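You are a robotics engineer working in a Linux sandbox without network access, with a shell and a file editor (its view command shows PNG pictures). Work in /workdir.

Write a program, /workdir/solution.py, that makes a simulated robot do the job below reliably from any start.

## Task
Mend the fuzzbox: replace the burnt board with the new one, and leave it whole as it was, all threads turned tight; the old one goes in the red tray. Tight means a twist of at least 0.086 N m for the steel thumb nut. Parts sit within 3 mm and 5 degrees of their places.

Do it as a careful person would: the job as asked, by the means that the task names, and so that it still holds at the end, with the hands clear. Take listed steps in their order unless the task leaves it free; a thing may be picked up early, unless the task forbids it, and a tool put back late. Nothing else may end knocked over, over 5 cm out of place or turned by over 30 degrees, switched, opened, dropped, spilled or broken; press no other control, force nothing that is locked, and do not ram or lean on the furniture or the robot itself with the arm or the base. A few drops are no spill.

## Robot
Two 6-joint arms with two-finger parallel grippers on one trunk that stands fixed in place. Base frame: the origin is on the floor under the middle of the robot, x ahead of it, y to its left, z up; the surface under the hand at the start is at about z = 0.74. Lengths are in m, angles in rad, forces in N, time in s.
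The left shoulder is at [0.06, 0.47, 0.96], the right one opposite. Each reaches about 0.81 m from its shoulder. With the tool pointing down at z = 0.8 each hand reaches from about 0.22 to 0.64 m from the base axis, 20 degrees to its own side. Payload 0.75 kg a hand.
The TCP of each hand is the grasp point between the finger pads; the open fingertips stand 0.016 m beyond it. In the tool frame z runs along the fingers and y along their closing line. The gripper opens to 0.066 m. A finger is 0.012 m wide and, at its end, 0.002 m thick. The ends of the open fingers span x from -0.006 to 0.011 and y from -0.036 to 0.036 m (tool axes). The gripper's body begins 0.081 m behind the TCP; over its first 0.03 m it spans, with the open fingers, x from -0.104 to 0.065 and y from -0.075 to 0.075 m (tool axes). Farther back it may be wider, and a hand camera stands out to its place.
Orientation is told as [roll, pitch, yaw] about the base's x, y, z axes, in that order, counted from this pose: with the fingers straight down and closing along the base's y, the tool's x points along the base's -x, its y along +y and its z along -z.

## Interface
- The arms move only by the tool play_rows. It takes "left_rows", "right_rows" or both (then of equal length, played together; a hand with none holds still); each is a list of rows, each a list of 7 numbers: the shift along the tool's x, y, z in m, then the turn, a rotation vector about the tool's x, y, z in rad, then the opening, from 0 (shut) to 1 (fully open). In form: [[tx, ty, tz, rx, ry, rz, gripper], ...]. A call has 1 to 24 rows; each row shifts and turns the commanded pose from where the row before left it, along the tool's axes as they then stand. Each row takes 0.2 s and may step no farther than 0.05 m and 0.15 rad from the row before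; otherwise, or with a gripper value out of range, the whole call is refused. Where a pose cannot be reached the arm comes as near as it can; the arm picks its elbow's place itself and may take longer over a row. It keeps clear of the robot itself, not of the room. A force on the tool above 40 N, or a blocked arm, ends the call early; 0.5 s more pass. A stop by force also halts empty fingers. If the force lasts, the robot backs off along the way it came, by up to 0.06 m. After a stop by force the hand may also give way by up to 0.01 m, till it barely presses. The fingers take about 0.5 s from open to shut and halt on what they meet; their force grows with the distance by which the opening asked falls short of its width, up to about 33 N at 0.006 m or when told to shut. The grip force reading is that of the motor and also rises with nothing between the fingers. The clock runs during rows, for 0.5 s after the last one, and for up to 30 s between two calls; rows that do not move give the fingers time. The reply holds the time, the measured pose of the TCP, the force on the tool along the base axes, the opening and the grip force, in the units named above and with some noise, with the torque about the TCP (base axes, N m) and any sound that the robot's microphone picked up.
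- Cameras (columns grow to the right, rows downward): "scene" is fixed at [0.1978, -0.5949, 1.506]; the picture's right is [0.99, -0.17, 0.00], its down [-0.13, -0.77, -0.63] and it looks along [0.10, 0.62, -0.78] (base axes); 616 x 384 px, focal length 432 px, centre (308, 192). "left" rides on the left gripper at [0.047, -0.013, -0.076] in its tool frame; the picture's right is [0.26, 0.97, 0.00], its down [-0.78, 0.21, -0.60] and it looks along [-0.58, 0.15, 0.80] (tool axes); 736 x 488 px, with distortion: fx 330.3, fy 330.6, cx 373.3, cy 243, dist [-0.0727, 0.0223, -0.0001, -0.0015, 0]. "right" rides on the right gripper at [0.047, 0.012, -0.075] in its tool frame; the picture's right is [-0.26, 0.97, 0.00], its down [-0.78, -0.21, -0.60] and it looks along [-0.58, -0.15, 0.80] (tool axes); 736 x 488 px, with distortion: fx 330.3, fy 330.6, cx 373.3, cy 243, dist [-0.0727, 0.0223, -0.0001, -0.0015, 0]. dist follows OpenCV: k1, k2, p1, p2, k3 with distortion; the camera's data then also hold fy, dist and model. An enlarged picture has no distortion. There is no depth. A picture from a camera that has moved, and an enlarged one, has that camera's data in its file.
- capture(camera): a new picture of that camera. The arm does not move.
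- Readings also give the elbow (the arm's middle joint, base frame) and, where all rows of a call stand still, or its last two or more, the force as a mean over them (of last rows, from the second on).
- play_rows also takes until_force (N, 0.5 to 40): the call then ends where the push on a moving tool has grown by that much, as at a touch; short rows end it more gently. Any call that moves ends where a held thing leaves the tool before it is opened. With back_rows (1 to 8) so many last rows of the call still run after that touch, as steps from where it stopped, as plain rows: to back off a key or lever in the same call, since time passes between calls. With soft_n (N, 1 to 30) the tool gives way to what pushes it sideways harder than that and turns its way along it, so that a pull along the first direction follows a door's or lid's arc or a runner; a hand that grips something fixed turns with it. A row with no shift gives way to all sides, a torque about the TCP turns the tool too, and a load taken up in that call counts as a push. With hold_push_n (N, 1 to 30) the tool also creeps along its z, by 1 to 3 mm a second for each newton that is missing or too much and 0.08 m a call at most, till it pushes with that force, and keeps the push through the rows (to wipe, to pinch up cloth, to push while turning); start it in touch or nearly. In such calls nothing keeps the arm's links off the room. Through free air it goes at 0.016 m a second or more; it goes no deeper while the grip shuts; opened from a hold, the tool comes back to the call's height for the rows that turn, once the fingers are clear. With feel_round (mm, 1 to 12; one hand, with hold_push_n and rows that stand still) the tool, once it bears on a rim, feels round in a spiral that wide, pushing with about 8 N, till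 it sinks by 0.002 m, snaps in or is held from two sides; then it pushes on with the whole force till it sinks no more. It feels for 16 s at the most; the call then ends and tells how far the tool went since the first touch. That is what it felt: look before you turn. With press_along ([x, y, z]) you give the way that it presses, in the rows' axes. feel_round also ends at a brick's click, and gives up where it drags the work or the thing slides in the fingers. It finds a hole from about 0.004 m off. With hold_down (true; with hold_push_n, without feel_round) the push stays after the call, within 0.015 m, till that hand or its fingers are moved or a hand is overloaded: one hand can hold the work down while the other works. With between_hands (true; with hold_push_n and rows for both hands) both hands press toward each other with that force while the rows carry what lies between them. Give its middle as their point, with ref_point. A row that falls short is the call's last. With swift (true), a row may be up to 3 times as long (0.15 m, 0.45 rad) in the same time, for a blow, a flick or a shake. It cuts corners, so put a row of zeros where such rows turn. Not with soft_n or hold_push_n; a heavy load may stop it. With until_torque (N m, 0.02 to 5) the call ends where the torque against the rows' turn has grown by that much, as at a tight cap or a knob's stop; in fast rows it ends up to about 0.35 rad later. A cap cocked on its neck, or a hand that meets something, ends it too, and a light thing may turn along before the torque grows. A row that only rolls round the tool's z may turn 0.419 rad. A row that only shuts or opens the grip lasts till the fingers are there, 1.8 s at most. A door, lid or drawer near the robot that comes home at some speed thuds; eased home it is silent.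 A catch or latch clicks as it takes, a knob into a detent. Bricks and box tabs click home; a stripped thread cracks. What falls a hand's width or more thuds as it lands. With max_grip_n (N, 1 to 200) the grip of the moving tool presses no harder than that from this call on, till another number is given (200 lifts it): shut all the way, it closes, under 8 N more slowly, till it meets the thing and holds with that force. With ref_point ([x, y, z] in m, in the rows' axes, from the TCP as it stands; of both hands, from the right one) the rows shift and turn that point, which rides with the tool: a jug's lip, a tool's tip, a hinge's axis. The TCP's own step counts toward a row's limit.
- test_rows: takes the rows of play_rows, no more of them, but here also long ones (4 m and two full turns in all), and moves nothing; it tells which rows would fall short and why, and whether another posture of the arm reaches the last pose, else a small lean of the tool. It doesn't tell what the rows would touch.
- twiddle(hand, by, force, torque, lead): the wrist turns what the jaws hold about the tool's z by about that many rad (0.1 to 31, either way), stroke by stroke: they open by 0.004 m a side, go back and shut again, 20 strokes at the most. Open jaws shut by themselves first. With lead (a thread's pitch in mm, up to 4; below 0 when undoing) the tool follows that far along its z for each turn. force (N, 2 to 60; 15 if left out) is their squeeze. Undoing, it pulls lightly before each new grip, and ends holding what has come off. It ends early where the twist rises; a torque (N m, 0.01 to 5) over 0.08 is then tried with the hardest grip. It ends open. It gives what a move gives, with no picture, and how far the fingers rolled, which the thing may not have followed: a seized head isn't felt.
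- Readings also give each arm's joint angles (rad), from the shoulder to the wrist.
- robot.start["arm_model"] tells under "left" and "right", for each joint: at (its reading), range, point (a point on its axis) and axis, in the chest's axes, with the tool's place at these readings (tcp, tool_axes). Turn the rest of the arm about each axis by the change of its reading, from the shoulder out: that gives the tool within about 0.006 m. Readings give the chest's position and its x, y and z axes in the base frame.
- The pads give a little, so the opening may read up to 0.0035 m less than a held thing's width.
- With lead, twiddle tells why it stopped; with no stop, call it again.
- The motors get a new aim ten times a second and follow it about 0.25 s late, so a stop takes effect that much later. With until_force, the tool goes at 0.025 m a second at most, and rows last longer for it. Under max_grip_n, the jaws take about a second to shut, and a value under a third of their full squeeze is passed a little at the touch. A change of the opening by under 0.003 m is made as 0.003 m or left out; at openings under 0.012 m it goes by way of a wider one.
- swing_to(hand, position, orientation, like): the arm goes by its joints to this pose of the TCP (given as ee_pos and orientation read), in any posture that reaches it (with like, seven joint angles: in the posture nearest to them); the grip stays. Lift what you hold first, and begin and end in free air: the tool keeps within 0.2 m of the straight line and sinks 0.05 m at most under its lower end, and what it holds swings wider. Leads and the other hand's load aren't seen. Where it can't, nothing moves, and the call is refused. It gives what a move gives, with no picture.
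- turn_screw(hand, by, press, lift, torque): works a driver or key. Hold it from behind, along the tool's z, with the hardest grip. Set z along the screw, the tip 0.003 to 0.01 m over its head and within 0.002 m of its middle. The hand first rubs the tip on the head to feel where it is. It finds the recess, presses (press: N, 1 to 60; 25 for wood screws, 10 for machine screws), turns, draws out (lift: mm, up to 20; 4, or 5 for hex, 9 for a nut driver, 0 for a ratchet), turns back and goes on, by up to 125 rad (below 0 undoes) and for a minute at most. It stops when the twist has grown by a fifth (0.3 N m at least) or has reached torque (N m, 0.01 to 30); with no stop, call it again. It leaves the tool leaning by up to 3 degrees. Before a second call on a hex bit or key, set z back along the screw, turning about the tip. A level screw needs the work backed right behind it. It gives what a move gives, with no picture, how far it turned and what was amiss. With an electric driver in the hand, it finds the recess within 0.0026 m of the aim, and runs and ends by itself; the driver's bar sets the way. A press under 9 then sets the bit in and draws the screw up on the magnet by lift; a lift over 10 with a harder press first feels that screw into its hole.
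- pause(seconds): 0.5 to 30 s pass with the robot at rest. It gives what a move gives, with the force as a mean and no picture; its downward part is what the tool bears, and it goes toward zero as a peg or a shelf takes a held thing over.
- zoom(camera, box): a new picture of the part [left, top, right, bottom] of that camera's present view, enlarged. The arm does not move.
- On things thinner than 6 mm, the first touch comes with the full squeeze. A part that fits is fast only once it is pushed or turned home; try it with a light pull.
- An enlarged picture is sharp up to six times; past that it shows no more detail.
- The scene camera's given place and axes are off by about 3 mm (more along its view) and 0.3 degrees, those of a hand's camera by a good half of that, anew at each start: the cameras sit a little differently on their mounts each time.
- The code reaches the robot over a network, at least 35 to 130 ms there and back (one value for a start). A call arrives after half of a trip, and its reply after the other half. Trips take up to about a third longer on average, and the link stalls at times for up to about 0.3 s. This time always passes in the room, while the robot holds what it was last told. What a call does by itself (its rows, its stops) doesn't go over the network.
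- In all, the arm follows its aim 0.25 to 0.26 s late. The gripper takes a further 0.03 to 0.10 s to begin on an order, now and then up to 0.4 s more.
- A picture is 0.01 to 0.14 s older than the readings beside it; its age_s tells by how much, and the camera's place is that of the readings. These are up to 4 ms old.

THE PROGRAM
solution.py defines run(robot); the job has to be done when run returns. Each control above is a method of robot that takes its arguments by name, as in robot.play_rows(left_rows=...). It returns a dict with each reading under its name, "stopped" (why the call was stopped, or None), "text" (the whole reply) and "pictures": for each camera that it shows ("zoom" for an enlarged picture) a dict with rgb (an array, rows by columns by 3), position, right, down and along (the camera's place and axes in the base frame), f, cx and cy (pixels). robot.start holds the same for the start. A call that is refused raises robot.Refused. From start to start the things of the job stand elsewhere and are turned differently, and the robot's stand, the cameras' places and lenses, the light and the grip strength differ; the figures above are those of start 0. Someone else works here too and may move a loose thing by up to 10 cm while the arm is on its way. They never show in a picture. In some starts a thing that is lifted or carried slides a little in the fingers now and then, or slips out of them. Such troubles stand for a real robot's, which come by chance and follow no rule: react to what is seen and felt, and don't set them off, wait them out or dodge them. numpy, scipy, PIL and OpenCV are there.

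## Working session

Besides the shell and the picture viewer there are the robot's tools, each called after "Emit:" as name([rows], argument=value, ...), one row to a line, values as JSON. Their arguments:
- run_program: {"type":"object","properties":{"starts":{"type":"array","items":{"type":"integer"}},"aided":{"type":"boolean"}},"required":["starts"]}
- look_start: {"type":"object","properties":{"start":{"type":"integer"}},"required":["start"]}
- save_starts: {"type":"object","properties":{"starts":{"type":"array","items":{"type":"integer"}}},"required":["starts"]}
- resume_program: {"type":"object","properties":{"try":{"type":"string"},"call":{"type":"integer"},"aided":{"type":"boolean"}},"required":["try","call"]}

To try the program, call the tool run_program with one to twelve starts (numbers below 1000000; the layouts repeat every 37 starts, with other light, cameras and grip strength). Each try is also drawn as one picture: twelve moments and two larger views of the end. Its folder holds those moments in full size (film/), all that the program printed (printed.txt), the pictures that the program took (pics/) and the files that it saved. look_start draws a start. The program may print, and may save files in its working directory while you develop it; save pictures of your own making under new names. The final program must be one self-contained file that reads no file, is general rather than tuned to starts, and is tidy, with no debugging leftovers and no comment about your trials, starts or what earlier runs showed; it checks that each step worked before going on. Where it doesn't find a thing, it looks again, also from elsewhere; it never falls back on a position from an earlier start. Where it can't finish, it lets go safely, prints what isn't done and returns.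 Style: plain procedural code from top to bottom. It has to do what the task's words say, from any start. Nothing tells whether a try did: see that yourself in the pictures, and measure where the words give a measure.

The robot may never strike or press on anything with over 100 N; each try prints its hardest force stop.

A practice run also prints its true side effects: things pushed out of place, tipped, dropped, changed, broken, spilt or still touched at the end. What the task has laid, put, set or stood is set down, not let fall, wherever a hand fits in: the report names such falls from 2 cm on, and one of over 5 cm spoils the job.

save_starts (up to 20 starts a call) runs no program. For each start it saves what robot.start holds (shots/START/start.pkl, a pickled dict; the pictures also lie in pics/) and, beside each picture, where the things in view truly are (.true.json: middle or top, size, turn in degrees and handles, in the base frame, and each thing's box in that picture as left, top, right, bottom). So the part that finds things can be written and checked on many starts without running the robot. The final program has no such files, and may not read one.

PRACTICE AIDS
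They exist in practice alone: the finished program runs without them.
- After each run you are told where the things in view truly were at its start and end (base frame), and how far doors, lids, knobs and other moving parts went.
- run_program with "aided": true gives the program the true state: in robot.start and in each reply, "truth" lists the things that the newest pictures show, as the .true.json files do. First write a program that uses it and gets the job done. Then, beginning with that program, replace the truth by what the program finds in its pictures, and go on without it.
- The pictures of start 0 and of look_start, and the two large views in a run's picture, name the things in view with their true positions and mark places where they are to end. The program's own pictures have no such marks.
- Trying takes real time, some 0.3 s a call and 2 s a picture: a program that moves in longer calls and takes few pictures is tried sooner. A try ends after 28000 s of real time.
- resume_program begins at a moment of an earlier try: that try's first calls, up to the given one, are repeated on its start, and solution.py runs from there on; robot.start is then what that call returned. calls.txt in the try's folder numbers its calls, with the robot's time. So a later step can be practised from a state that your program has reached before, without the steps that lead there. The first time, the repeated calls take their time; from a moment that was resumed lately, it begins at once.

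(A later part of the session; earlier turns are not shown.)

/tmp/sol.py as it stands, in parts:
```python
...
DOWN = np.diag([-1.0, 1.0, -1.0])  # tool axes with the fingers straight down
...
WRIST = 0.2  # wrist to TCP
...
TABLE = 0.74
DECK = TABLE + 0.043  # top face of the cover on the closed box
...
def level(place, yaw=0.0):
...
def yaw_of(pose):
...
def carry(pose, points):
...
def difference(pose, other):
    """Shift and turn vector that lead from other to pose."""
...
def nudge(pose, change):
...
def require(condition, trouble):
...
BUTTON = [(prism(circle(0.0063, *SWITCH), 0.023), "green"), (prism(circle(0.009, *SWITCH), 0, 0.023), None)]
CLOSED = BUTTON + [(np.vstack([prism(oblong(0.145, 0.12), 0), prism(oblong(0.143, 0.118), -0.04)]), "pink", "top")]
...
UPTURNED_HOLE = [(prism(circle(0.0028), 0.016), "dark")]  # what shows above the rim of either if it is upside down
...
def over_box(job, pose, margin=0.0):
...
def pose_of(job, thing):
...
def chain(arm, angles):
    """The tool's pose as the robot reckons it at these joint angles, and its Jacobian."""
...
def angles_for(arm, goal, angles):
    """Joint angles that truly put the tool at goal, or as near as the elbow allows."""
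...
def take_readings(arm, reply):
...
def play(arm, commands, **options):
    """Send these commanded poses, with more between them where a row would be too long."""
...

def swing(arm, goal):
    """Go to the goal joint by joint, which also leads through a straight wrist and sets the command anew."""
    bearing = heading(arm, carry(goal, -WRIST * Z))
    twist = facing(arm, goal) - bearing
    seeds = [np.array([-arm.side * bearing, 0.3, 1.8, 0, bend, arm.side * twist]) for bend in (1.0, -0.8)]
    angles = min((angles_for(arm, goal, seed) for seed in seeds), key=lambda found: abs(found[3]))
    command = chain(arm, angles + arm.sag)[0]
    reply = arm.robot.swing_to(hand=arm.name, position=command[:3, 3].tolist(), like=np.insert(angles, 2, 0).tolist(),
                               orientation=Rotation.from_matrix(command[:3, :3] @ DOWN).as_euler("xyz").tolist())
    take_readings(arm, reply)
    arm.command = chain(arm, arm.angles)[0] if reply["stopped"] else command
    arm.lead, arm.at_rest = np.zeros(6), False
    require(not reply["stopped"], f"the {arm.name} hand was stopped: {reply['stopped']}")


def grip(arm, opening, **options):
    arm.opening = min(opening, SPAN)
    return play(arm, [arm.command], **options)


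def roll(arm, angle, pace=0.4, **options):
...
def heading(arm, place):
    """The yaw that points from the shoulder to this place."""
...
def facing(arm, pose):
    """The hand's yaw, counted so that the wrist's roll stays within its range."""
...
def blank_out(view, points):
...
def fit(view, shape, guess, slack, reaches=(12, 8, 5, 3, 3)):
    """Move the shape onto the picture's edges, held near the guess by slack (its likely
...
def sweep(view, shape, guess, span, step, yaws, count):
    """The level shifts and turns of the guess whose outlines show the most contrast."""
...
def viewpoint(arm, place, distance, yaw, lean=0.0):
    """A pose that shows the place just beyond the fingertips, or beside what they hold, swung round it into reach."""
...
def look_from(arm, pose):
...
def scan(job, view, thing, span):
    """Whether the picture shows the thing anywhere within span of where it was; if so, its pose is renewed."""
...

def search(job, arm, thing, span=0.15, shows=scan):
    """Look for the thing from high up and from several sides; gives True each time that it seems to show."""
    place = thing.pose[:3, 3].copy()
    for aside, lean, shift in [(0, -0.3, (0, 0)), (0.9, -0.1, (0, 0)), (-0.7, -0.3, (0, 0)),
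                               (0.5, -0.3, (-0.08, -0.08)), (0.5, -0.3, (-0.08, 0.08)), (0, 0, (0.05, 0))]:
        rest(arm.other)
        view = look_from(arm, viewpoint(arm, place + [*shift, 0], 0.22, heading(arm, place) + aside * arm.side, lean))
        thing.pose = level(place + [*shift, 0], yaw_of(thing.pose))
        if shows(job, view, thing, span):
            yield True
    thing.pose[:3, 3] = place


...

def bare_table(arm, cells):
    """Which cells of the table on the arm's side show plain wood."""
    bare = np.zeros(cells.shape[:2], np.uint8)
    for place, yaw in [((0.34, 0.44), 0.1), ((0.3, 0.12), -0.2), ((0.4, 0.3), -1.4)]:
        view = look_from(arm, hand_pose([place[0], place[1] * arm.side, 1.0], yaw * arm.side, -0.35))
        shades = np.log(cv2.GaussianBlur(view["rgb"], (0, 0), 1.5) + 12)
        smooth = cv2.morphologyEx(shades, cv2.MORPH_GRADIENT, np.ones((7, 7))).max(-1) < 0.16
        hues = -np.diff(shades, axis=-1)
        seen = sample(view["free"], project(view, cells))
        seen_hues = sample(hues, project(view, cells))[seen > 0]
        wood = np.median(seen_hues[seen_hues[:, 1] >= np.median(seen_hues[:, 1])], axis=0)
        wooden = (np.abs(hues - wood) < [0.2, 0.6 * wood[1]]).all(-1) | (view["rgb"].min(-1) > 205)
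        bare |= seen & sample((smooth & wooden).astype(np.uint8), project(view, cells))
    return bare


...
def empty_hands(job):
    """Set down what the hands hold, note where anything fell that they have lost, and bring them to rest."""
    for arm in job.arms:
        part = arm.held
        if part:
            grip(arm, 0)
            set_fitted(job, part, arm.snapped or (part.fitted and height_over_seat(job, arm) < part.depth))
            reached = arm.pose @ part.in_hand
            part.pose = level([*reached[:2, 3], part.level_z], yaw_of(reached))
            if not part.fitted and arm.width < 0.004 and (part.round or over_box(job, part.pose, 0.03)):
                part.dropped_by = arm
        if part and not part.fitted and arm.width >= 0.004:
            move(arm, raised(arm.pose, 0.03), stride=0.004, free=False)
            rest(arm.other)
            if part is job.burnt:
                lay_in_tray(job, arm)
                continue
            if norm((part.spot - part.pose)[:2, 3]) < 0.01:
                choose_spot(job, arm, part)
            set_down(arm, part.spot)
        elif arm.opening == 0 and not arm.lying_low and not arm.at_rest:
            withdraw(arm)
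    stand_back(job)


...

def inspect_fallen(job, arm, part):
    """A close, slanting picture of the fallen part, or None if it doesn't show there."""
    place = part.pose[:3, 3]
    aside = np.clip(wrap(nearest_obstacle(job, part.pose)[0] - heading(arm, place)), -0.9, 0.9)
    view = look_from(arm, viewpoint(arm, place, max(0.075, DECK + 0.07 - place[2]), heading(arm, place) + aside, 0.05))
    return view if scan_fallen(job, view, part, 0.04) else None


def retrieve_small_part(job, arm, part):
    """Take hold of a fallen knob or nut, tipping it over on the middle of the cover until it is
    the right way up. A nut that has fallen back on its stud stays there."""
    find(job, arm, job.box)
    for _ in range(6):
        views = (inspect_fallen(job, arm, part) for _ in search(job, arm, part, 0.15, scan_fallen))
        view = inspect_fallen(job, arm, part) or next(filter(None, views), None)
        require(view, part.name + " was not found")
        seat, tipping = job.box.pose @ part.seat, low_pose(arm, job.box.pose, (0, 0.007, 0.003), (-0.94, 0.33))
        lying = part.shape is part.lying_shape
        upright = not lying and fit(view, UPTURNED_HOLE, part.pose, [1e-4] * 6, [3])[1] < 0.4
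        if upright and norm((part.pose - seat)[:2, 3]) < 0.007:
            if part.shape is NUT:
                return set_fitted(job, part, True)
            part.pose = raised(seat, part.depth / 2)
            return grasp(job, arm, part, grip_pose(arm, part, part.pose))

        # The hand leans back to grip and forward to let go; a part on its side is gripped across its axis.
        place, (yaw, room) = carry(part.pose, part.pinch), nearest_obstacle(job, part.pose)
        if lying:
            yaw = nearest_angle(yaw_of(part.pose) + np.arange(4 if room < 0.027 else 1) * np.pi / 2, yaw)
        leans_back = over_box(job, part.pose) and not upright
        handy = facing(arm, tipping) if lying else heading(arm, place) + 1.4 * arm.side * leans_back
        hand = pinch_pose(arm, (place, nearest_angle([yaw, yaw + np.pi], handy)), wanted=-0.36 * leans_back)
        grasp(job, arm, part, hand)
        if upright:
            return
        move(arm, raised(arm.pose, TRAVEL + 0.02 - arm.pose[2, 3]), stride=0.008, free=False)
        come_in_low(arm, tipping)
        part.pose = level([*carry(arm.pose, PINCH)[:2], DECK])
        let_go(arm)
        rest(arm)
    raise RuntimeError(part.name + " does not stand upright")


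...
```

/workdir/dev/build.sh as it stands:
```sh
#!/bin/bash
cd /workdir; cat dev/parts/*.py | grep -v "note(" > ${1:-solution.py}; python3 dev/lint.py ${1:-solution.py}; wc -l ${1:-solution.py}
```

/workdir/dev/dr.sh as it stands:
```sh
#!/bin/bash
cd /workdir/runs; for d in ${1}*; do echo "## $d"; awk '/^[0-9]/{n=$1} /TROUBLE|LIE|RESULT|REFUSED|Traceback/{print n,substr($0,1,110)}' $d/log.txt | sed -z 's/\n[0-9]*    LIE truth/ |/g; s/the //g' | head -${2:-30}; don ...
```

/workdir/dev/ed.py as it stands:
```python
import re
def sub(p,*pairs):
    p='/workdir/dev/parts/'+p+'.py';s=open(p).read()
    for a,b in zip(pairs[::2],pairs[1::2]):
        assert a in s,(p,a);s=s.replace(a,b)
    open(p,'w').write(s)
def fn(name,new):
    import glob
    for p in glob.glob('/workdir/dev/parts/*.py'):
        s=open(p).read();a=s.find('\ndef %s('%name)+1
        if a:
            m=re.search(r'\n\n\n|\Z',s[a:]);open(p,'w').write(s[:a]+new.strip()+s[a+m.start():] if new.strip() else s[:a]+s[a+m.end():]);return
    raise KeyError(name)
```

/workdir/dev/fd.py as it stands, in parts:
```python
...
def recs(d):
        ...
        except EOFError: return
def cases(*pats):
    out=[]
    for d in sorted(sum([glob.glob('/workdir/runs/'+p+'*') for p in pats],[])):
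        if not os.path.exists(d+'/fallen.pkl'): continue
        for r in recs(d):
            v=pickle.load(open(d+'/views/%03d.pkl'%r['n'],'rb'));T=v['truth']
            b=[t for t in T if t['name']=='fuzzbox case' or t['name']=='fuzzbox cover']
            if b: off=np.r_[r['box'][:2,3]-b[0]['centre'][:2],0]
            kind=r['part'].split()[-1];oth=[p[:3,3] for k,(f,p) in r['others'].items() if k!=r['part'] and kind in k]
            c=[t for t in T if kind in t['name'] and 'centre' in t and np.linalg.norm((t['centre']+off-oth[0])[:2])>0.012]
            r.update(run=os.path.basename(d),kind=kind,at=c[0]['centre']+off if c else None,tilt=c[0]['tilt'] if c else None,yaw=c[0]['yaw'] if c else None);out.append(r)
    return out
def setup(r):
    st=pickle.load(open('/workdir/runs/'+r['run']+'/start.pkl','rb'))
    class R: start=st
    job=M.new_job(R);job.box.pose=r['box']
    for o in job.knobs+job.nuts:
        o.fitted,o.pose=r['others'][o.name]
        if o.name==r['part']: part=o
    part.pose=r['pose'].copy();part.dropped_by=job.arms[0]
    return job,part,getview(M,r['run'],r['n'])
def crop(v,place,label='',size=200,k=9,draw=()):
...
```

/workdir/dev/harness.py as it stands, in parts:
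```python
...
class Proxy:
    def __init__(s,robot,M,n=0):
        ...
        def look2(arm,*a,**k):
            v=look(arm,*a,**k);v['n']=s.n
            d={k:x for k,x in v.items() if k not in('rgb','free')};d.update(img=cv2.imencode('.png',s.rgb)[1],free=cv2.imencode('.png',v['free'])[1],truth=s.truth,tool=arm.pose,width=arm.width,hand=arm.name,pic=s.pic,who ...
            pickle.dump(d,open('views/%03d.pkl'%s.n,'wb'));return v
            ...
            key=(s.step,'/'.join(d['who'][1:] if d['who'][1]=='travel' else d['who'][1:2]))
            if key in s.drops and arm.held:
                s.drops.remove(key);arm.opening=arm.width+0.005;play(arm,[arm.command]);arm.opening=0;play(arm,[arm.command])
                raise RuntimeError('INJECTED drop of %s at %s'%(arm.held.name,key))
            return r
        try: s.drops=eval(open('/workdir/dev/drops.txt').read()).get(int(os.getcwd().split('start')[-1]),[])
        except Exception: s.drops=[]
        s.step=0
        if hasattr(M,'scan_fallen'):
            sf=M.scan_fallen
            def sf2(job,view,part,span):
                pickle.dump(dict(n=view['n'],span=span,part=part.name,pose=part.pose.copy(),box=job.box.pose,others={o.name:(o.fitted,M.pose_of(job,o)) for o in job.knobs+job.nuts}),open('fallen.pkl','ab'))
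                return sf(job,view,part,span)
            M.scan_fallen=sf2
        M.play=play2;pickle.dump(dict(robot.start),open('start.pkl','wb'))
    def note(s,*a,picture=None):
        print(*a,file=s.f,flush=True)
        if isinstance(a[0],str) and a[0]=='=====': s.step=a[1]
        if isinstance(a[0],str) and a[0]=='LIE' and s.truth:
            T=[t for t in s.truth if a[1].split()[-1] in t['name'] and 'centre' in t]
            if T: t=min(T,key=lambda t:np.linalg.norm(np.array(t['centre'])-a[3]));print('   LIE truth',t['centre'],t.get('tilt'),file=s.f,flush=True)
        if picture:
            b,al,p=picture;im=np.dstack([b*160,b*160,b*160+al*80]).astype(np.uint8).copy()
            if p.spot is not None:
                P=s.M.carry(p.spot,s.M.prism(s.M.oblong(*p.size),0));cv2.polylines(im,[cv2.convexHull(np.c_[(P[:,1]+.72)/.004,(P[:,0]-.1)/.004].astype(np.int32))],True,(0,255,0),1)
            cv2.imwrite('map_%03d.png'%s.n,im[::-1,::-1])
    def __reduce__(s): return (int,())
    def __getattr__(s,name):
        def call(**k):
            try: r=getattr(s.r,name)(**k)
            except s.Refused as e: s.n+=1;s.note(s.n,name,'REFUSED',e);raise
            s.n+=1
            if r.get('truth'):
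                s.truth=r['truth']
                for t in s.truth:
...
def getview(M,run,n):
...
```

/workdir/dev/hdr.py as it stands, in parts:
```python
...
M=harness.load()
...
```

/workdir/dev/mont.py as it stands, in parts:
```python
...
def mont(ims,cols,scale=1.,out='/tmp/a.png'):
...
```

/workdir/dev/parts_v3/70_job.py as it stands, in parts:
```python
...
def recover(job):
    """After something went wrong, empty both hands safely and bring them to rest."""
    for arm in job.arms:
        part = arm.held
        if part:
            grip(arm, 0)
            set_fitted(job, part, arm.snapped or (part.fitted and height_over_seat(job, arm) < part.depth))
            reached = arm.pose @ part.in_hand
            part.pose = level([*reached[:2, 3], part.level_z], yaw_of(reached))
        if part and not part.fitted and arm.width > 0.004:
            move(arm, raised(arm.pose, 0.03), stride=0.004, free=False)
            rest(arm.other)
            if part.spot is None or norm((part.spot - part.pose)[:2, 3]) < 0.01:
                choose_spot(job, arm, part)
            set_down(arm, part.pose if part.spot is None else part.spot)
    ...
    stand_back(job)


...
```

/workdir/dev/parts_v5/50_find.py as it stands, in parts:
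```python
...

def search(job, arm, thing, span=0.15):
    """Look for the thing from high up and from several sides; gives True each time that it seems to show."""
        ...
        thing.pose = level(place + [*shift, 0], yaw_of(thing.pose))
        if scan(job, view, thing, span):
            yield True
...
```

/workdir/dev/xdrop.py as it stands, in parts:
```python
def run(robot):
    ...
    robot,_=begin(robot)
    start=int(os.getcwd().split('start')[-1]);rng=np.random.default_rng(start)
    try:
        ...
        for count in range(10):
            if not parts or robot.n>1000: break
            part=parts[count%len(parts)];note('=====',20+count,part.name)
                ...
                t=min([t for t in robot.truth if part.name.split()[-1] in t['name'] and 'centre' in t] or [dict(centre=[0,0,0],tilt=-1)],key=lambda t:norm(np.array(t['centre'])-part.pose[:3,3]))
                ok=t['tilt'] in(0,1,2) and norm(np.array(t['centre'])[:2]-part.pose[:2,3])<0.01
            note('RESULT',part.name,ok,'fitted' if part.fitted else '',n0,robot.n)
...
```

```bash
cd /workdir/dev; PYTHONPATH=. python3 - <<'E'
from ed import *
fn('swing','''
def swing(arm, goal):
    """Go to the goal joint by joint, which also leads through a straight wrist and sets the command anew."""
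    bearing = heading(arm, carry(goal, -WRIST * Z))
    twist = facing(arm, goal) - bearing
    seeds = [np.array([-arm.side * bearing, 0.3, 1.8, 0, bend, arm.side * twist]) for bend in (1.0, -0.8)]
    angles = min((angles_for(arm, goal, seed) for seed in seeds), key=lambda found: abs(found[3]))
    path = [chain(arm, between + arm.sag)[0] for between in np.linspace(arm.angles, angles, 25)[1:]]
    orientation = Rotation.from_matrix(path[-1][:3, :3] @ DOWN).as_euler("xyz")
    arm.lead, arm.at_rest = np.zeros(6), False
    try:
        reply = arm.robot.swing_to(hand=arm.name, position=path[-1][:3, 3].tolist(), orientation=orientation.tolist(),
                                   like=np.insert(angles, 2, 0).tolist())
    except arm.robot.Refused:
        play(arm, path)
        return
    take_readings(arm, reply)
    arm.command = chain(arm, arm.angles)[0] if reply["stopped"] else path[-1]
    require(not reply["stopped"], f"the {arm.name} hand was stopped: {reply['stopped']}")
''')
fn('scan_fallen','')
sub('50_find','span=0.15, shows=scan):','span=0.15):','if shows(job','if scan(job','def bare_table(','''def agreed_fit(views, shape, guess):
    """Fit the shape in one picture after the other. Gives the pose and the support of the two that show it best."""
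    fits = [fit(view, shape, guess, [0.003, 0.003, 0.0005, 0.004, 0.004, 0.3], (5, 3, 3)) for view in views]
    weights = np.array([support for _, support in fits]) ** 4 + 1e-9
    pose = nudge(guess, np.average([difference(found, guess) for found, _ in fits], 0, weights))
    return pose, np.mean(sorted(fit(view, shape, pose, [2e-4] * 6, (3, 3))[1] for view in views)[-2:])


def scan_fallen(job, views, part, span):
    """Whether the pictures agree on a fallen knob or nut within span of where it was, standing or
    on its side, on the cover or on the table; if so, its pose and its shape are renewed."""
    others = [carry(pose_of(job, other), other.fitted_shape[-1][0]) for other in job.knobs + job.nuts if other is not part]
    place, best = part.pose[:2, 3], 0.4
    for height, hidden in ((DECK, BUTTON), (TABLE, CLOSED)):
        views = [dict(view, free=view["free"].copy()) for view in views]
        for view in views:
            for solid in others + [carry(job.box.pose, hidden[-1][0])]:
                blank_out(view, solid)
        for shape, yaws in ((part.standing_shape, [0.0]), (part.lying_shape, np.arange(8) * np.pi / 8)):
            for guess in [guess for view in views for guess in sweep(view, shape, level([*place, height]), span, 0.0025, yaws, 5)]:
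                pose, support = agreed_fit(views, shape, guess)
                if support > best and over_box(job, pose) == (height == DECK):
                    best, part.shape, part.pose = support, shape, level([*pose[:2, 3], height], yaw_of(pose))
    note('fallen', best)
    return best > 0.4


def look_round(arm, place, distance):
    return [look_from(arm, viewpoint(arm, place, distance, heading(arm, place) + aside * arm.side, lean))
            for aside, lean in [(-0.9, 0), (1.2, 0), (0, -0.35)]]


def find_fallen(job, arm, part):
    """Find a knob or nut that has fallen. Tells whether it stands the right way up."""
    place = part.pose[:3, 3]
    for shift in [(0, 0), (-0.08, -0.1), (-0.08, 0.1), (0.05, 0.12 * arm.side)]:
        part.pose = level(place + [*shift, 0])
        if scan_fallen(job, look_round(arm, part.pose[:3, 3], 0.2), part, 0.2):
            views = look_round(arm, part.pose[:3, 3], max(0.075, DECK + 0.07 - part.pose[2, 3]))
            if scan_fallen(job, views, part, 0.02):
                holes = [fit(view, UPTURNED_HOLE, part.pose, [2e-4] * 6, (3, 3))[1] for view in views[:2]]
                note('holes', holes)
                return part.shape is part.standing_shape and np.mean(holes) < 0.4
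    part.pose = level(place)
    raise RuntimeError(part.name + " was not found")


def bare_table(''')
fn('inspect_fallen','')
sub('70_job','''        views = (inspect_fallen(job, arm, part) for _ in search(job, arm, part, 0.15, scan_fallen))
        view = inspect_fallen(job, arm, part) or next(filter(None, views), None)
        require(view, part.name + " was not found")
''','''        upright, lying = find_fallen(job, arm, part), part.shape is part.lying_shape
''','''        lying = part.shape is part.lying_shape
        upright = not lying and fit(view, UPTURNED_HOLE, part.pose, [1e-4] * 6, [3])[1] < 0.4
''','','''            if norm((part.spot - part.pose)[:2, 3]) < 0.01:
''','''            if part.spot is None or norm((part.spot - part.pose)[:2, 3]) < 0.01:
''','TRAVEL + 0.02 - arm.pose[2, 3]), stride=0.008, free=False)','TRAVEL + 0.05 - arm.pose[2, 3]), stride=0.008, free=False)')
s=open('harness.py').read()
a=s.index("        if hasattr(M,'scan_fallen')");b=s.index("        M.play=play2;")
s=s[:a]+'''        if hasattr(M,'scan_fallen'):
            sf=M.scan_fallen;ff=M.find_fallen;s.oracle=False;s.off=np.zeros(3);s.tilt=None
            def sf2(job,views,part,span):
                r=dict(n=[v['n'] for v in views],span=span,part=part.name,pose=part.pose.copy(),box=job.box.pose,others={o.name:(o.fitted,M.pose_of(job,o)) for o in job.knobs+job.nuts},at=None,tilt=None)
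                T=sum([v['truth'] or [] for v in views[::-1]],[]);kind=part.name.split()[-1]
                b=[t for t in T if t['name'] in('fuzzbox case','fuzzbox cover') and 'centre' in t]
                if b: s.off=np.r_[job.box.pose[:2,3]-b[0]['centre'][:2],0]
                oth=[M.pose_of(job,o)[:3,3] for o in job.knobs+job.nuts if o is not part and kind in o.name][0]
                c=[t for t in T if kind in t['name'] and 'centre' in t and np.linalg.norm((t['centre']+s.off-oth)[:2])>0.015]
                if c: r.update(at=c[0]['centre']+s.off,tilt=c[0]['tilt'])
                pickle.dump(r,open('fallen.pkl','ab'));ok=sf(job,views,part,span);s.tilt=r['tilt']
                if not T: return ok
                ly=bool(c) and 45<r['tilt']<135
                good=(not ok) if not c else ok and np.linalg.norm(part.pose[:3,3]+[0,0,.008]-r['at'])<0.012 and ly==(part.shape is part.lying_shape)
                s.note('VIS',r['n'][0],'far' if span>.1 else 'near',kind,r['tilt'],'good' if good else 'WRONG' if ok else 'MISSED')
                if good or not s.oracle: return ok
                if not c: return False
                h=M.DECK if r['at'][2]>0.78 else M.TABLE;g=M.level([*r['at'][:2],h]);part.shape=part.lying_shape if ly else part.standing_shape
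                p=max((M.agreed_fit(views,part.shape,x) for v in views for x in M.sweep(v,part.shape,g,0.006,0.002,np.arange(12 if ly else 1)*np.pi/12,4)),key=lambda t:t[1])[0]
                part.pose=M.level([*p[:2,3],h],M.yaw_of(p));return True
            def ff2(job,arm,part):
                up=ff(job,arm,part)
                if s.tilt is not None and up!=(s.tilt<45): s.note('VIS hole WRONG',s.tilt)
                return s.tilt<45 if s.oracle and s.tilt is not None else up
            M.scan_fallen=sf2;M.find_fallen=ff2
'''+s[b:]
s=s.replace("v['n']=s.n\n","v['n']=s.n;v['truth']=s.truth\n").replace("truth=s.truth,tool=","tool=")
open('harness.py','w').write(s)
s=open('xdrop.py').read()
s=s.replace("    start=int(","    robot.oracle=ORACLE\n    start=int(").replace("part.pose[:2,3])<0.01","part.pose[:2,3])<0.025").replace("robot.n>1000","robot.n>1100")
open('xdrop.py','w').write(s)
E
./build.sh /tmp/sol.py; sed -i 's/TROUBLE|LIE|RESULT|REFUSED|Traceback/TROUBLE|LIE|RESULT|WRONG|MISSED|Traceback/' dr.sh; (cat hdr.py; echo ORACLE=True; cat xdrop.py) > ../solution.py
```

```text
unused ['run']
long [703, 711]
1428 /tmp/sol.py
```

Emit:
run_program(starts=[19,20,21,22,23,24,25,26], aided=true)

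```text
start 19: the program ran to its end; ended at 1574 s after 996 calls; force stops 0; side effects: none; picture: runs/045_start19/film.png
truly, at the start (base frame, m): fuzzbox case middle [0.382, -0.059, 0.769], turned -79.0 degrees; fuzzbox cover middle [0.382, -0.059, 0.793], turned -79.0 degrees; new board middle [0.346, 0.239, 0.756], turned -68.0 degrees; steel thumb nut middle [0.357, -0.006, 0.789], turned -79.0 degrees; steel thumb nut middle [0.379, -0.117, 0.789], turned -79.0 degrees; cream pedal knob middle [0.414, -0.028, 0.793], turned -79.0 degrees; cream pedal knob middle [0.424, -0.075, 0.793], turned -79.0 degrees; red tray top [0.273, -0.281, 0.744], turned -74.0 degrees; red tray middle [0.273, -0.281, 0.752], turned -74.0 degrees; fuzzbox leaflet middle [0.592, -0.028, 0.873], turned -90.0 degrees; yellow patch lead middle [0.641, -0.36, 0.748]; yellow plug middle [0.621, -0.466, 0.751], turned 0.0 degrees; black cable mat middle [0.68, -0.385, 0.742], turned -90.0 degrees; blue spares tray middle [0.346, 0.239, 0.746], turned -68.0 degrees; green patch lead middle [0.719, -0.36, 0.748]; yellow plug middle [0.661, -0.466, 0.751], turned 0.0 degrees
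truly, at the end (base frame, m): 
Trouble: the right knob is no longer where it was
Trouble: the right knob is no longer where it was
Trouble: the right knob is no longer where it was
Trouble: the right nut is no longer where it was
Trouble: the right nut is no longer where it was
Trouble: the right nut is no longer where it was
Trouble: the right nut is no longer where it was

start 20: the program ran to its end; ended at 1306 s after 844 calls; force stops 0; side effects: none; picture: runs/045_start20/film.png
truly, at the start (base frame, m): fuzzbox case middle [0.38, 0.014, 0.769], turned -67.0 degrees; fuzzbox cover middle [0.38, 0.014, 0.793], turned -67.0 degrees; new board middle [0.319, 0.315, 0.756], turned -82.0 degrees; steel thumb nut middle [0.345, 0.06, 0.789], turned -67.0 degrees; steel thumb nut middle [0.39, -0.044, 0.789], turned -67.0 degrees; cream pedal knob middle [0.406, 0.051, 0.793], turned -67.0 degrees; cream pedal knob middle [0.425, 0.007, 0.793], turned -67.0 degrees; red tray top [0.347, -0.288, 0.744], turned -98.0 degrees; red tray middle [0.347, -0.288, 0.752], turned -98.0 degrees; blue spares tray middle [0.319, 0.315, 0.746], turned -82.0 degrees; fuzzbox leaflet middle [0.668, 0.027, 0.873], turned -83.0 degrees
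truly, at the end (base frame, m): 
Trouble: the left knob is no longer where it was
Trouble: the left knob is no longer where it was
Trouble: the left knob is no longer where it was
Trouble: the fingers missed the left nut
Trouble: the left nut is no longer where it was
Trouble: the left nut is no longer where it was
Trouble: the left nut is no longer where it was

start 21: the program ran to its end; ended at 2073 s after 1194 calls; force stops 0; side effects: none; picture: runs/045_start21/film.png
truly, at the start (base frame, m): fuzzbox case middle [0.397, 0.016, 0.769], turned -92.0 degrees; fuzzbox cover middle [0.397, 0.016, 0.793], turned -92.0 degrees; new board middle [0.384, 0.346, 0.756], turned -64.0 degrees; steel thumb nut middle [0.385, 0.073, 0.789], turned -92.0 degrees; steel thumb nut middle [0.381, -0.041, 0.789], turned -92.0 degrees; cream pedal knob middle [0.436, 0.038, 0.793], turned -92.0 degrees; cream pedal knob middle [0.434, -0.01, 0.793], turned -92.0 degrees; red tray top [0.447, -0.277, 0.744], turned -80.0 degrees; blue spares tray middle [0.384, 0.346, 0.746], turned -64.0 degrees; red tray middle [0.447, -0.277, 0.752], turned -80.0 degrees; fuzzbox leaflet middle [0.663, 0.028, 0.873], turned -82.0 degrees; red patch lead middle [0.692, 0.38, 0.748]; red plug middle [0.671, 0.486, 0.751], turned 0.0 degrees
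truly, at the end (base frame, m): fuzzbox case middle [0.397, 0.014, 0.769], turned -92.0 degrees; fuzzbox cover middle [0.397, 0.014, 0.793], turned -92.0 degrees; new board middle [0.384, 0.346, 0.756], turned -64.0 degrees; steel thumb nut middle [0.385, 0.071, 0.789], turned -92.0 degrees; steel thumb nut middle [0.412, 0.022, 0.789], turned -89.0 degrees; cream pedal knob middle [0.435, 0.037, 0.793], turned -92.0 degrees; cream pedal knob middle [0.443, 0.021, 0.792], turned -159.0 degrees; red tray top [0.447, -0.277, 0.744], turned -80.0 degrees; blue spares tray middle [0.384, 0.346, 0.746], turned -64.0 degrees; red tray middle [0.447, -0.277, 0.752], turned -80.0 degrees; yellow plug middle [0.671, -0.416, 0.751], turned 0.0 degrees; red plug middle [0.671, 0.486, 0.751], turned 0.0 degrees; yellow patch lead middle [0.691, -0.31, 0.748]
Trouble: the right knob is no longer where it was
Trouble: the right knob is no longer where it was
Trouble: the right knob is no longer where it was
Trouble: the right nut does not stand upright
Trouble: the right nut does not stand upright
Trouble: the right nut does not stand upright

start 22: the program ran to its end; ended at 1117 s after 703 calls; force stops 0; side effects: none; picture: runs/045_start22/film.png
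truly, at the start (base frame, m): fuzzbox case middle [0.387, 0.12, 0.769], turned -80.0 degrees; fuzzbox cover middle [0.387, 0.12, 0.793], turned -80.0 degrees; new board middle [0.266, 0.356, 0.756], turned -65.0 degrees; steel thumb nut middle [0.364, 0.174, 0.789], turned -80.0 degrees; steel thumb nut middle [0.383, 0.062, 0.789], turned -80.0 degrees; cream pedal knob middle [0.421, 0.15, 0.793], turned -80.0 degrees; cream pedal knob middle [0.429, 0.103, 0.793], turned -80.0 degrees; red tray top [0.309, -0.131, 0.744], turned -104.0 degrees; red tray middle [0.309, -0.131, 0.752], turned -104.0 degrees; blue spares tray middle [0.266, 0.356, 0.746], turned -65.0 degrees; fuzzbox leaflet middle [0.604, 0.14, 0.873], turned -93.0 degrees; red patch lead middle [0.642, 0.48, 0.748]; red plug middle [0.621, 0.586, 0.751], turned 0.0 degrees; yellow patch lead middle [0.641, -0.21, 0.748]; grey cable mat middle [0.68, 0.505, 0.742], turned -90.0 degrees; red plug middle [0.661, 0.586, 0.751], turned 0.0 degrees
truly, at the end (base frame, m): fuzzbox case middle [0.38, 0.073, 0.769], turned -99.0 degrees; fuzzbox cover middle [0.38, 0.073, 0.793], turned -99.0 degrees; new board middle [0.266, 0.356, 0.756], turned -65.0 degrees; steel thumb nut middle [0.502, 0.17, 0.752], turned 42.0 degrees; steel thumb nut middle [0.357, 0.019, 0.789], turned -99.0 degrees; cream pedal knob middle [0.474, 0.204, 0.748], turned -176.0 degrees; cream pedal knob middle [0.413, 0.043, 0.793], turned -99.0 degrees; red tray top [0.309, -0.131, 0.744], turned -104.0 degrees; blue spares tray middle [0.266, 0.356, 0.746], turned -65.0 degrees; red tray middle [0.309, -0.131, 0.752], turned -104.0 degrees; yellow plug middle [0.621, -0.316, 0.751], turned 0.0 degrees; fuzzbox leaflet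 middle [0.604, 0.14, 0.873], turned -93.0 degrees; red patch lead middle [0.642, 0.48, 0.748]; yellow plug middle [0.661, -0.316, 0.751], turned 0.0 degrees; red plug middle [0.621, 0.586, 0.751], turned 0.0 degrees
Trouble: the left knob is no longer where it was
Trouble: the left knob is no longer where it was
Trouble: the left knob is no longer where it was
Trouble: the left nut is no longer where it was
Trouble: the left nut is no longer where it was
Trouble: the left nut is no longer where it was
Trouble: the left nut is no longer where it was
Trouble: the left nut is no longer where it was

start 23: the program ran to its end; ended at 1552 s after 944 calls; force stops 0; side effects: none; picture: runs/045_start23/film.png
truly, at the start (base frame, m): fuzzbox case middle [0.341, -0.008, 0.769], turned -82.0 degrees; fuzzbox cover middle [0.341, -0.008, 0.793], turned -82.0 degrees; new board middle [0.323, 0.227, 0.756], turned -105.0 degrees; steel thumb nut middle [0.319, 0.047, 0.789], turned -82.0 degrees; steel thumb nut middle [0.335, -0.066, 0.789], turned -82.0 degrees; cream pedal knob middle [0.375, 0.021, 0.793], turned -82.0 degrees; cream pedal knob middle [0.382, -0.026, 0.793], turned -82.0 degrees; red tray top [0.36, -0.341, 0.744], turned -84.0 degrees; blue spares tray middle [0.323, 0.227, 0.746], turned -105.0 degrees; red tray middle [0.36, -0.341, 0.752], turned -84.0 degrees; fuzzbox leaflet middle [0.592, -0.027, 0.873], turned -90.0 degrees; yellow patch lead middle [0.641, -0.36, 0.748]
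truly, at the end (base frame, m): fuzzbox case middle [0.377, -0.011, 0.769], turned -98.0 degrees; fuzzbox cover middle [0.377, -0.011, 0.793], turned -98.0 degrees; new board middle [0.323, 0.227, 0.756], turned -105.0 degrees; steel thumb nut middle [0.371, 0.047, 0.789], turned -98.0 degrees; steel thumb nut middle [0.382, -0.008, 0.793], turned -23.0 degrees; cream pedal knob middle [0.418, 0.007, 0.793], turned -98.0 degrees; cream pedal knob middle [0.388, -0.047, 0.791], turned -147.0 degrees; red tray top [0.365, -0.368, 0.744], turned -84.0 degrees; red tray middle [0.365, -0.368, 0.752], turned -84.0 degrees; blue spares tray middle [0.323, 0.227, 0.746], turned -105.0 degrees; red plug middle [0.621, 0.436, 0.751], turned 0.0 degrees; yellow plug middle [0.621, -0.466, 0.751], turned 0.0 degrees; yellow patch lead middle [0.641, -0.36, 0.748]; red patch lead middle [0.642, 0.33, 0.748]; red plug middle [0.661, 0.436, 0.751], turned 0.0 degrees; yellow plug middle [0.661, -0.466, 0.751], turned 0.0 degrees
Trouble: the right knob is no longer where it was
Trouble: the right knob is no longer where it was
Trouble: the right knob is no longer where it was
Trouble: the fingers missed the right nut
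Trouble: the right nut is no longer where it was
Trouble: the right nut is no longer where it was
Trouble: the right nut is no longer where it was

start 24: the program ran to its end; ended at 906 s after 569 calls; force stops 0; side effects: none; picture: runs/045_start24/film.png
truly, at the start (base frame, m): fuzzbox case middle [0.425, 0.023, 0.769], turned -80.0 degrees; fuzzbox cover middle [0.425, 0.023, 0.793], turned -80.0 degrees; new board middle [0.393, 0.258, 0.756], turned -86.0 degrees; steel thumb nut middle [0.401, 0.076, 0.789], turned -80.0 degrees; steel thumb nut middle [0.421, -0.036, 0.789], turned -80.0 degrees; cream pedal knob middle [0.458, 0.053, 0.793], turned -80.0 degrees; cream pedal knob middle [0.467, 0.005, 0.793], turned -80.0 degrees; red tray top [0.414, -0.281, 0.744], turned -94.0 degrees; red tray middle [0.414, -0.281, 0.752], turned -94.0 degrees; blue spares tray middle [0.393, 0.258, 0.746], turned -86.0 degrees; fuzzbox leaflet middle [0.658, 0.019, 0.873], turned -91.0 degrees; yellow patch lead middle [0.691, -0.31, 0.748]; yellow plug middle [0.671, -0.416, 0.751], turned 0.0 degrees
truly, at the end (base frame, m): fuzzbox case middle [0.401, 0.029, 0.769], turned -97.0 degrees; fuzzbox cover middle [0.401, 0.029, 0.793], turned -97.0 degrees; new board middle [0.393, 0.258, 0.756], turned -86.0 degrees; steel thumb nut middle [0.414, 0.028, 0.809], turned 103.0 degrees; steel thumb nut middle [0.381, -0.026, 0.789], turned -97.0 degrees; cream pedal knob middle [0.414, 0.027, 0.791], turned -144.0 degrees; cream pedal knob middle [0.436, 0.0, 0.793], turned -97.0 degrees; red tray top [0.414, -0.281, 0.744], turned -94.0 degrees; red tray middle [0.414, -0.281, 0.752], turned -94.0 degrees; blue spares tray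 middle [0.393, 0.258, 0.746], turned -86.0 degrees; yellow plug middle [0.671, -0.416, 0.751], turned 0.0 degrees
Trouble: the left knob is no longer where it was
Trouble: the left knob is no longer where it was
Trouble: the left knob is no longer where it was
Trouble: the left nut is no longer where it was
Trouble: the left nut is no longer where it was
Trouble: the left nut is no longer where it was

start 25: the program ran to its end; ended at 1744 s after 1029 calls; force stops 2, the hardest at 47 N; side effects: none; picture: runs/045_start25/film.png
truly, at the start (base frame, m): fuzzbox case middle [0.389, 0.114, 0.769], turned -80.0 degrees; fuzzbox cover middle [0.389, 0.114, 0.793], turned -80.0 degrees; new board middle [0.318, 0.412, 0.756], turned -68.0 degrees; steel thumb nut middle [0.366, 0.168, 0.789], turned -80.0 degrees; steel thumb nut middle [0.385, 0.055, 0.789], turned -80.0 degrees; cream pedal knob middle [0.423, 0.144, 0.793], turned -80.0 degrees; cream pedal knob middle [0.431, 0.097, 0.793], turned -80.0 degrees; red tray top [0.287, -0.153, 0.744], turned -120.0 degrees; red tray middle [0.287, -0.153, 0.752], turned -120.0 degrees; blue spares tray middle [0.318, 0.412, 0.746], turned -68.0 degrees; fuzzbox leaflet middle [0.603, 0.132, 0.873], turned -85.0 degrees; yellow patch lead middle [0.641, -0.21, 0.748]; red patch lead middle [0.642, 0.48, 0.748]
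truly, at the end (base frame, m): fuzzbox case middle [0.386, 0.049, 0.769], turned -96.0 degrees; fuzzbox cover middle [0.386, 0.049, 0.793], turned -96.0 degrees; new board middle [0.318, 0.412, 0.756], turned -68.0 degrees; steel thumb nut middle [0.378, 0.107, 0.789], turned -96.0 degrees; steel thumb nut middle [0.395, -0.037, 0.751], turned 19.0 degrees; cream pedal knob middle [0.426, 0.069, 0.793], turned -96.0 degrees; cream pedal knob middle [0.394, 0.053, 0.791], turned -98.0 degrees; red tray top [0.276, -0.152, 0.744], turned -115.0 degrees; blue spares tray middle [0.318, 0.412, 0.746], turned -68.0 degrees; red tray middle [0.276, -0.152, 0.752], turned -115.0 degrees; yellow plug middle [0.621, -0.316, 0.751], turned 0.0 degrees; yellow plug middle [0.661, -0.316, 0.751], turned 0.0 degrees; red patch lead middle [0.642, 0.48, 0.748]; yellow patch lead middle [0.641, -0.21, 0.748]; red plug middle [0.621, 0.586, 0.751], turned 0.0 degrees
Trouble: the right knob is no longer where it was
Trouble: the right knob is no longer where it was
Trouble: the right knob is no longer where it was
Trouble: the right hand was stopped: stopped in row 6 (right hand): the force on the tool passed its limit at 47 N (the readings are from after the stop); the commanded pose is now the measured one
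Trouble: the right nut is no longer where it was
Trouble: the right hand was stopped: stopped in row 5 (right hand): the force on the tool passed its limit at 40 N (the readings are from after the stop); the commanded pose is now the measured one

start 26: the program ran to its end; ended at 1533 s after 925 calls; force stops 0; side effects: fuzz nut0 on the floor; picture: runs/045_start26/film.png
truly, at the start (base frame, m): fuzzbox case middle [0.479, 0.078, 0.769], turned -107.0 degrees; fuzzbox cover middle [0.479, 0.078, 0.793], turned -107.0 degrees; new board middle [0.501, 0.405, 0.756], turned -123.0 degrees; steel thumb nut middle [0.482, 0.137, 0.789], turned -107.0 degrees; steel thumb nut middle [0.449, 0.028, 0.789], turned -107.0 degrees; cream pedal knob middle [0.522, 0.09, 0.793], turned -107.0 degrees; cream pedal knob middle [0.508, 0.044, 0.793], turned -107.0 degrees; red tray top [0.5, -0.195, 0.744], turned -68.0 degrees; red tray middle [0.5, -0.195, 0.752], turned -68.0 degrees; blue spares tray middle [0.501, 0.405, 0.746], turned -123.0 degrees
truly, at the end (base frame, m): fuzzbox case middle [0.402, 0.047, 0.769], turned -102.0 degrees; fuzzbox cover middle [0.402, 0.047, 0.793], turned -102.0 degrees; new board middle [0.501, 0.405, 0.756], turned -123.0 degrees; steel thumb nut middle [0.376, -0.006, 0.789], turned -102.0 degrees; cream pedal knob middle [0.416, 0.021, 0.791], turned 46.0 degrees; cream pedal knob middle [0.434, 0.015, 0.793], turned -102.0 degrees; red tray top [0.5, -0.195, 0.744], turned -68.0 degrees; blue spares tray middle [0.501, 0.405, 0.746], turned -123.0 degrees; red tray middle [0.5, -0.195, 0.752], turned -68.0 degrees
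Trouble: the left knob is no longer where it was
Trouble: the left knob is no longer where it was
Trouble: the left knob is no longer where it was
Trouble: the left knob is no longer where it was
Trouble: cannot reshape array of size 0 into shape (0,newaxis,2)
Trouble: cannot reshape array of size 0 into shape (0,newaxis,2)
Trouble: cannot reshape array of size 0 into shape (0,newaxis,2)
```

```bash
cd /workdir/dev; cat > dr.py <<'E'
import sys,glob,re
for d in sorted(glob.glob('/workdir/runs/'+sys.argv[1]+'*')):
    out='## '+d[-3:]+' ';n=0
    for l in open(d+'/log.txt'):
        if l[0].isdigit(): n=l.split()[0]
        if l.startswith('===== 2') and len(l)>12: out+='\n  '+l.split()[-1]+':'
        elif l.startswith('LIE'): out+=' %s:%s%s'%(n,{'lying':'L','upright':'U','upturned':'D'}[l.split()[4]],'^' if '0.783' in l else '_')
        elif l.startswith('VIS') and 'good' not in l: out+=' ('+' '.join(l.split()[1:3]+l.split()[4:]).lower()+')'
        elif l.startswith('TROUBLE'): out+=' !'+n+re.sub(r'the |left |right |recover ','',l[7:70]).rstrip()[:26].replace('is no longer where i','gone')
        elif l.startswith('RESULT'): out+=' => '+l.split()[4]+(' fitted' if 'fitted' in l else '')
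        elif 'Traceback' in l: out+=' TRACEBACK'
    print(out)
E
python3 dr.py 045 | cut -c1-420; cat ../runs/045*/log.txt | grep ^VIS | awk '{print $3,$4,($5>135?"D":$5>45?"L":"U"),$6}' | sort | uniq -c | tr '\n' ';' | tr -s ' '
```

```text
## t19 
  knob: (326 near 180 wrong) 331:D_ !334 knob gone (343 far 180 wrong) (352 near 180 wrong) 357:D_ !360 knob gone (369 far 180 wrong) (378 near 180 wrong) 383:D_ !386 knob gone => False
  nut: 429:U_ => True
  nut: 494:L_ 533:L^ !536 nut gonet 559:L^ (hole wrong) 598:D^ 637:L^ 677:U^ => True
  nut: 743:U_ => True
  nut: 808:U_ => True
  nut: 873:U_ => True
  nut: (924 far 12 wrong) (933 near 12 missed) 938:U^ !941 nut gonet (950 far 12 wrong) (959 near 12 missed) 964:U^ !967 nut gonet (976 far 12 wrong) (985 near 12 missed) 990:U^ !993 nut gonet => False
## t20 
  knob: (337 far 90 wrong) 351:L_ (hole wrong) 390:D^ !393 knob gone (402 far 180 wrong) (hole wrong) 416:D^ !419 knob gone 442:D^ !445 knob gone => False
  nut: 488:U_ !497 fingers missed nut 522:U_ => True
  nut: 588:U_ => True
  nut: 654:U_ => True
  nut: 721:U^ => True
  nut: (772 far 8 wrong) (781 near 8 missed) 786:U^ !789 nut gonet (798 far 8 wrong) (807 near 8 missed) 812:U^ !815 nut gonet (824 far 8 wrong) (833 near 8 missed) 838:U^ !841 nut gonet => False
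## t21 
  knob: 272:U^ => True
  nut: 337:U_ => True
  knob: 404:L^ !407 knob gone 430:L^ !433 knob gone 456:L^ !459 knob gone => False
  nut: (hole wrong) 503:D^ (hole wrong) 542:D^ (hole wrong) 581:D^ (hole wrong) 620:D^ (hole wrong) 659:D^ (hole wrong) 698:D^ !720 nut does not stand uprigh (hole wrong) 740:D^ (hole wrong) 779:D^ (hole wrong) 818:D^ (hole wrong) 857:D^ (hole wrong) 896:D^ (hole wrong) 935:D^ !957 nut does not stand uprigh (hole wrong) 977:D^ (hole wrong) 1016:D^ (hole wrong) 1055:D^ (hole wrong) 1094:D^ (hole wrong) 1133:D^ (hole w
## t22 
  knob: (hole wrong) 352:D_ !355 knob gone 378:D_ !381 knob gone 404:D_ !407 knob gone => False
  nut: (hole wrong) 450:D^ 489:L^ !492 nut gonet 515:L^ !518 nut gonet 541:L^ 580:U^ => True
  nut: (631 far 137 wrong) (640 near 137 missed) (hole wrong) 645:D_ !648 nut gonet (657 far 137 wrong) (666 near 137 missed) (hole wrong) 671:D_ !674 nut gonet (683 far 137 wrong) (692 near 137 wrong) (hole wrong) 697:D_ !700 nut gonet => False
## t23 
  knob: (322 far 90 missed) 336:L_ (361 far 180 wrong) (hole wrong) 375:D^ !378 knob gone (396 near 180 missed) 401:D^ !404 knob gone (413 far 180 wrong) 427:D^ !430 knob gone => False
  nut: (hole wrong) 473:D_ 512:L^ 551:U^ !560 fingers missed nut 585:U^ => True
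  nut: 651:U_ => True
  nut: 716:U_ => True
  nut: 781:U^ => True
  nut: (hole wrong) 847:D^ 886:L^ !889 nut gonet 912:L^ !915 nut gonet 938:L^ !941 nut gonet => False
## t24 
  knob: 335:L_ (hole wrong) 374:D^ !377 knob gone (hole wrong) 400:D^ !403 knob gone (hole wrong) 426:D^ !429 knob gone => False
  nut: 472:L^ (497 far 90 missed) (506 near 90 missed) 511:L^ !514 nut gonet (523 far 90 missed) (532 near 90 wrong) 537:L^ !540 nut gonet (549 far 90 wrong) (558 near 90 missed) 563:L^ !566 nut gonet => False
## t25 
  knob: 342:U_ => True
  nut: 409:U^ => True
  knob: (463 far 90 wrong) 477:L_ 516:U^ => True
  nut: 584:U_ => True
  knob: 651:L^ 690:U^ => True
  nut: 757:U_ => True
  knob: (810 far 90 wrong) 824:L_ (858 near 180 missed) (hole wrong) 863:D^ !866 knob gone 889:D^ !892 knob gone 915:D^ !918 knob gone => False
  nut: 961:L_ !969 hand was stopped: stopped 992:L_ !995 nut gonet 1018:L_ !1026 hand was stopped: stopped => False
## t26 
  knob: !299 <lambda> knob is no longe
  nut: (hole wrong) 342:D_ 381:L^ 420:U^ => True
  knob: 494:D_ 533:D^ !536 knob gone (545 far 180 wrong) (554 near 180 wrong) 559:D^ !562 knob gone (571 far 180 wrong) 585:D^ !588 knob gone => False
  nut: 631:U^ => True
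  nut: (hole wrong) 696:D_ (721 far 90 wrong) 735:L^ 774:U^ => True
  nut: 839:U^ => True
  nut: (892 far 90 missed) !897 cannot reshape array of s (905 far 90 missed) !910 cannot reshape array of s (918 far 90 missed) !923 cannot reshape array of s => False
 3 WRONG 137 U ; 32 WRONG 180 U ; 7 far knob D WRONG; 15 far knob D good; 1 far knob L MISSED; 3 far knob L WRONG; 5 far knob L good; 4 far knob U good; 3 far nut D WRONG; 24 far nut D good; 5 far nut L MISSED; 2 far nut L WRONG; 16 far nut L good; 6 far nut U WRONG; 24 far nut U good; 2 near knob D MISSED; 4 near knob D WRONG; 16 near knob D good; 9 near knob L good; 4 near knob U good; 2 near nut D MISSED; 1 near nut D WRONG; 24 near nut D good; 2 near nut L MISSED; 1 near nut L WRONG; 17 near nut L good; 6 near nut U MISSED; 24 near nut U good;
```

```bash
cd /workdir/dev; python3 - <<'E'
s=open('fd.py').read()
a=s.index('def cases');b=s.index('def setup')
s=s[:a]+'''def cases(*pats,uniq=True):
    out=[];seen=set()
    for d in sorted(sum([glob.glob('/workdir/runs/'+p+'*') for p in pats],[])):
        if not os.path.exists(d+'/fallen.pkl'): continue
        for r in recs(d):
            if r['at'] is None or r['at'][2]<0.7: continue
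            r.update(run=os.path.basename(d),kind=r['part'].split()[-1],lie='U' if r['tilt']<45 else 'L' if r['tilt']<135 else 'D',far=r['span']>.1)
            key=(d,r['kind'],r['lie'],r['far'],tuple((r['at']/.02).round()))
            if key in seen and uniq: continue
            seen.add(key);out.append(r)
    return out
'''+s[b:]
s=s.replace("getview(M,r['run'],r['n'])","[getview(M,r['run'],n) for n in r['n']]")
open('fd.py','w').write(s)
E
cat > /tmp/t.py <<'E'
import sys;sys.path.insert(0,'/workdir/dev')
from fd import *
ims=[]
C=[r for r in cases('045') if not r['far']]
print(len(C),os.cpu_count())
pick=[r for r in C if r['kind']=='knob' and r['lie']=='D'][:4]+[r for r in C if r['kind']=='nut' and r['lie']=='D' and r['tilt']>170][:2]+[r for r in C if r['kind']=='nut' and r['lie']=='L'][::2]+[r for r in C if r['tilt']%90>4 and r['tilt']%90<86]
for r in pick[:15]:
    job,part,V=setup(r)
    ims+=[crop(v,r['at'],'%s %d t%d z%.3f'%(r['run'][-2:],v['n'],r['tilt'],r['at'][2]),165,8) for v in V]
mont(ims,9)
E
python3 /tmp/t.py
```

```text
63 2
```

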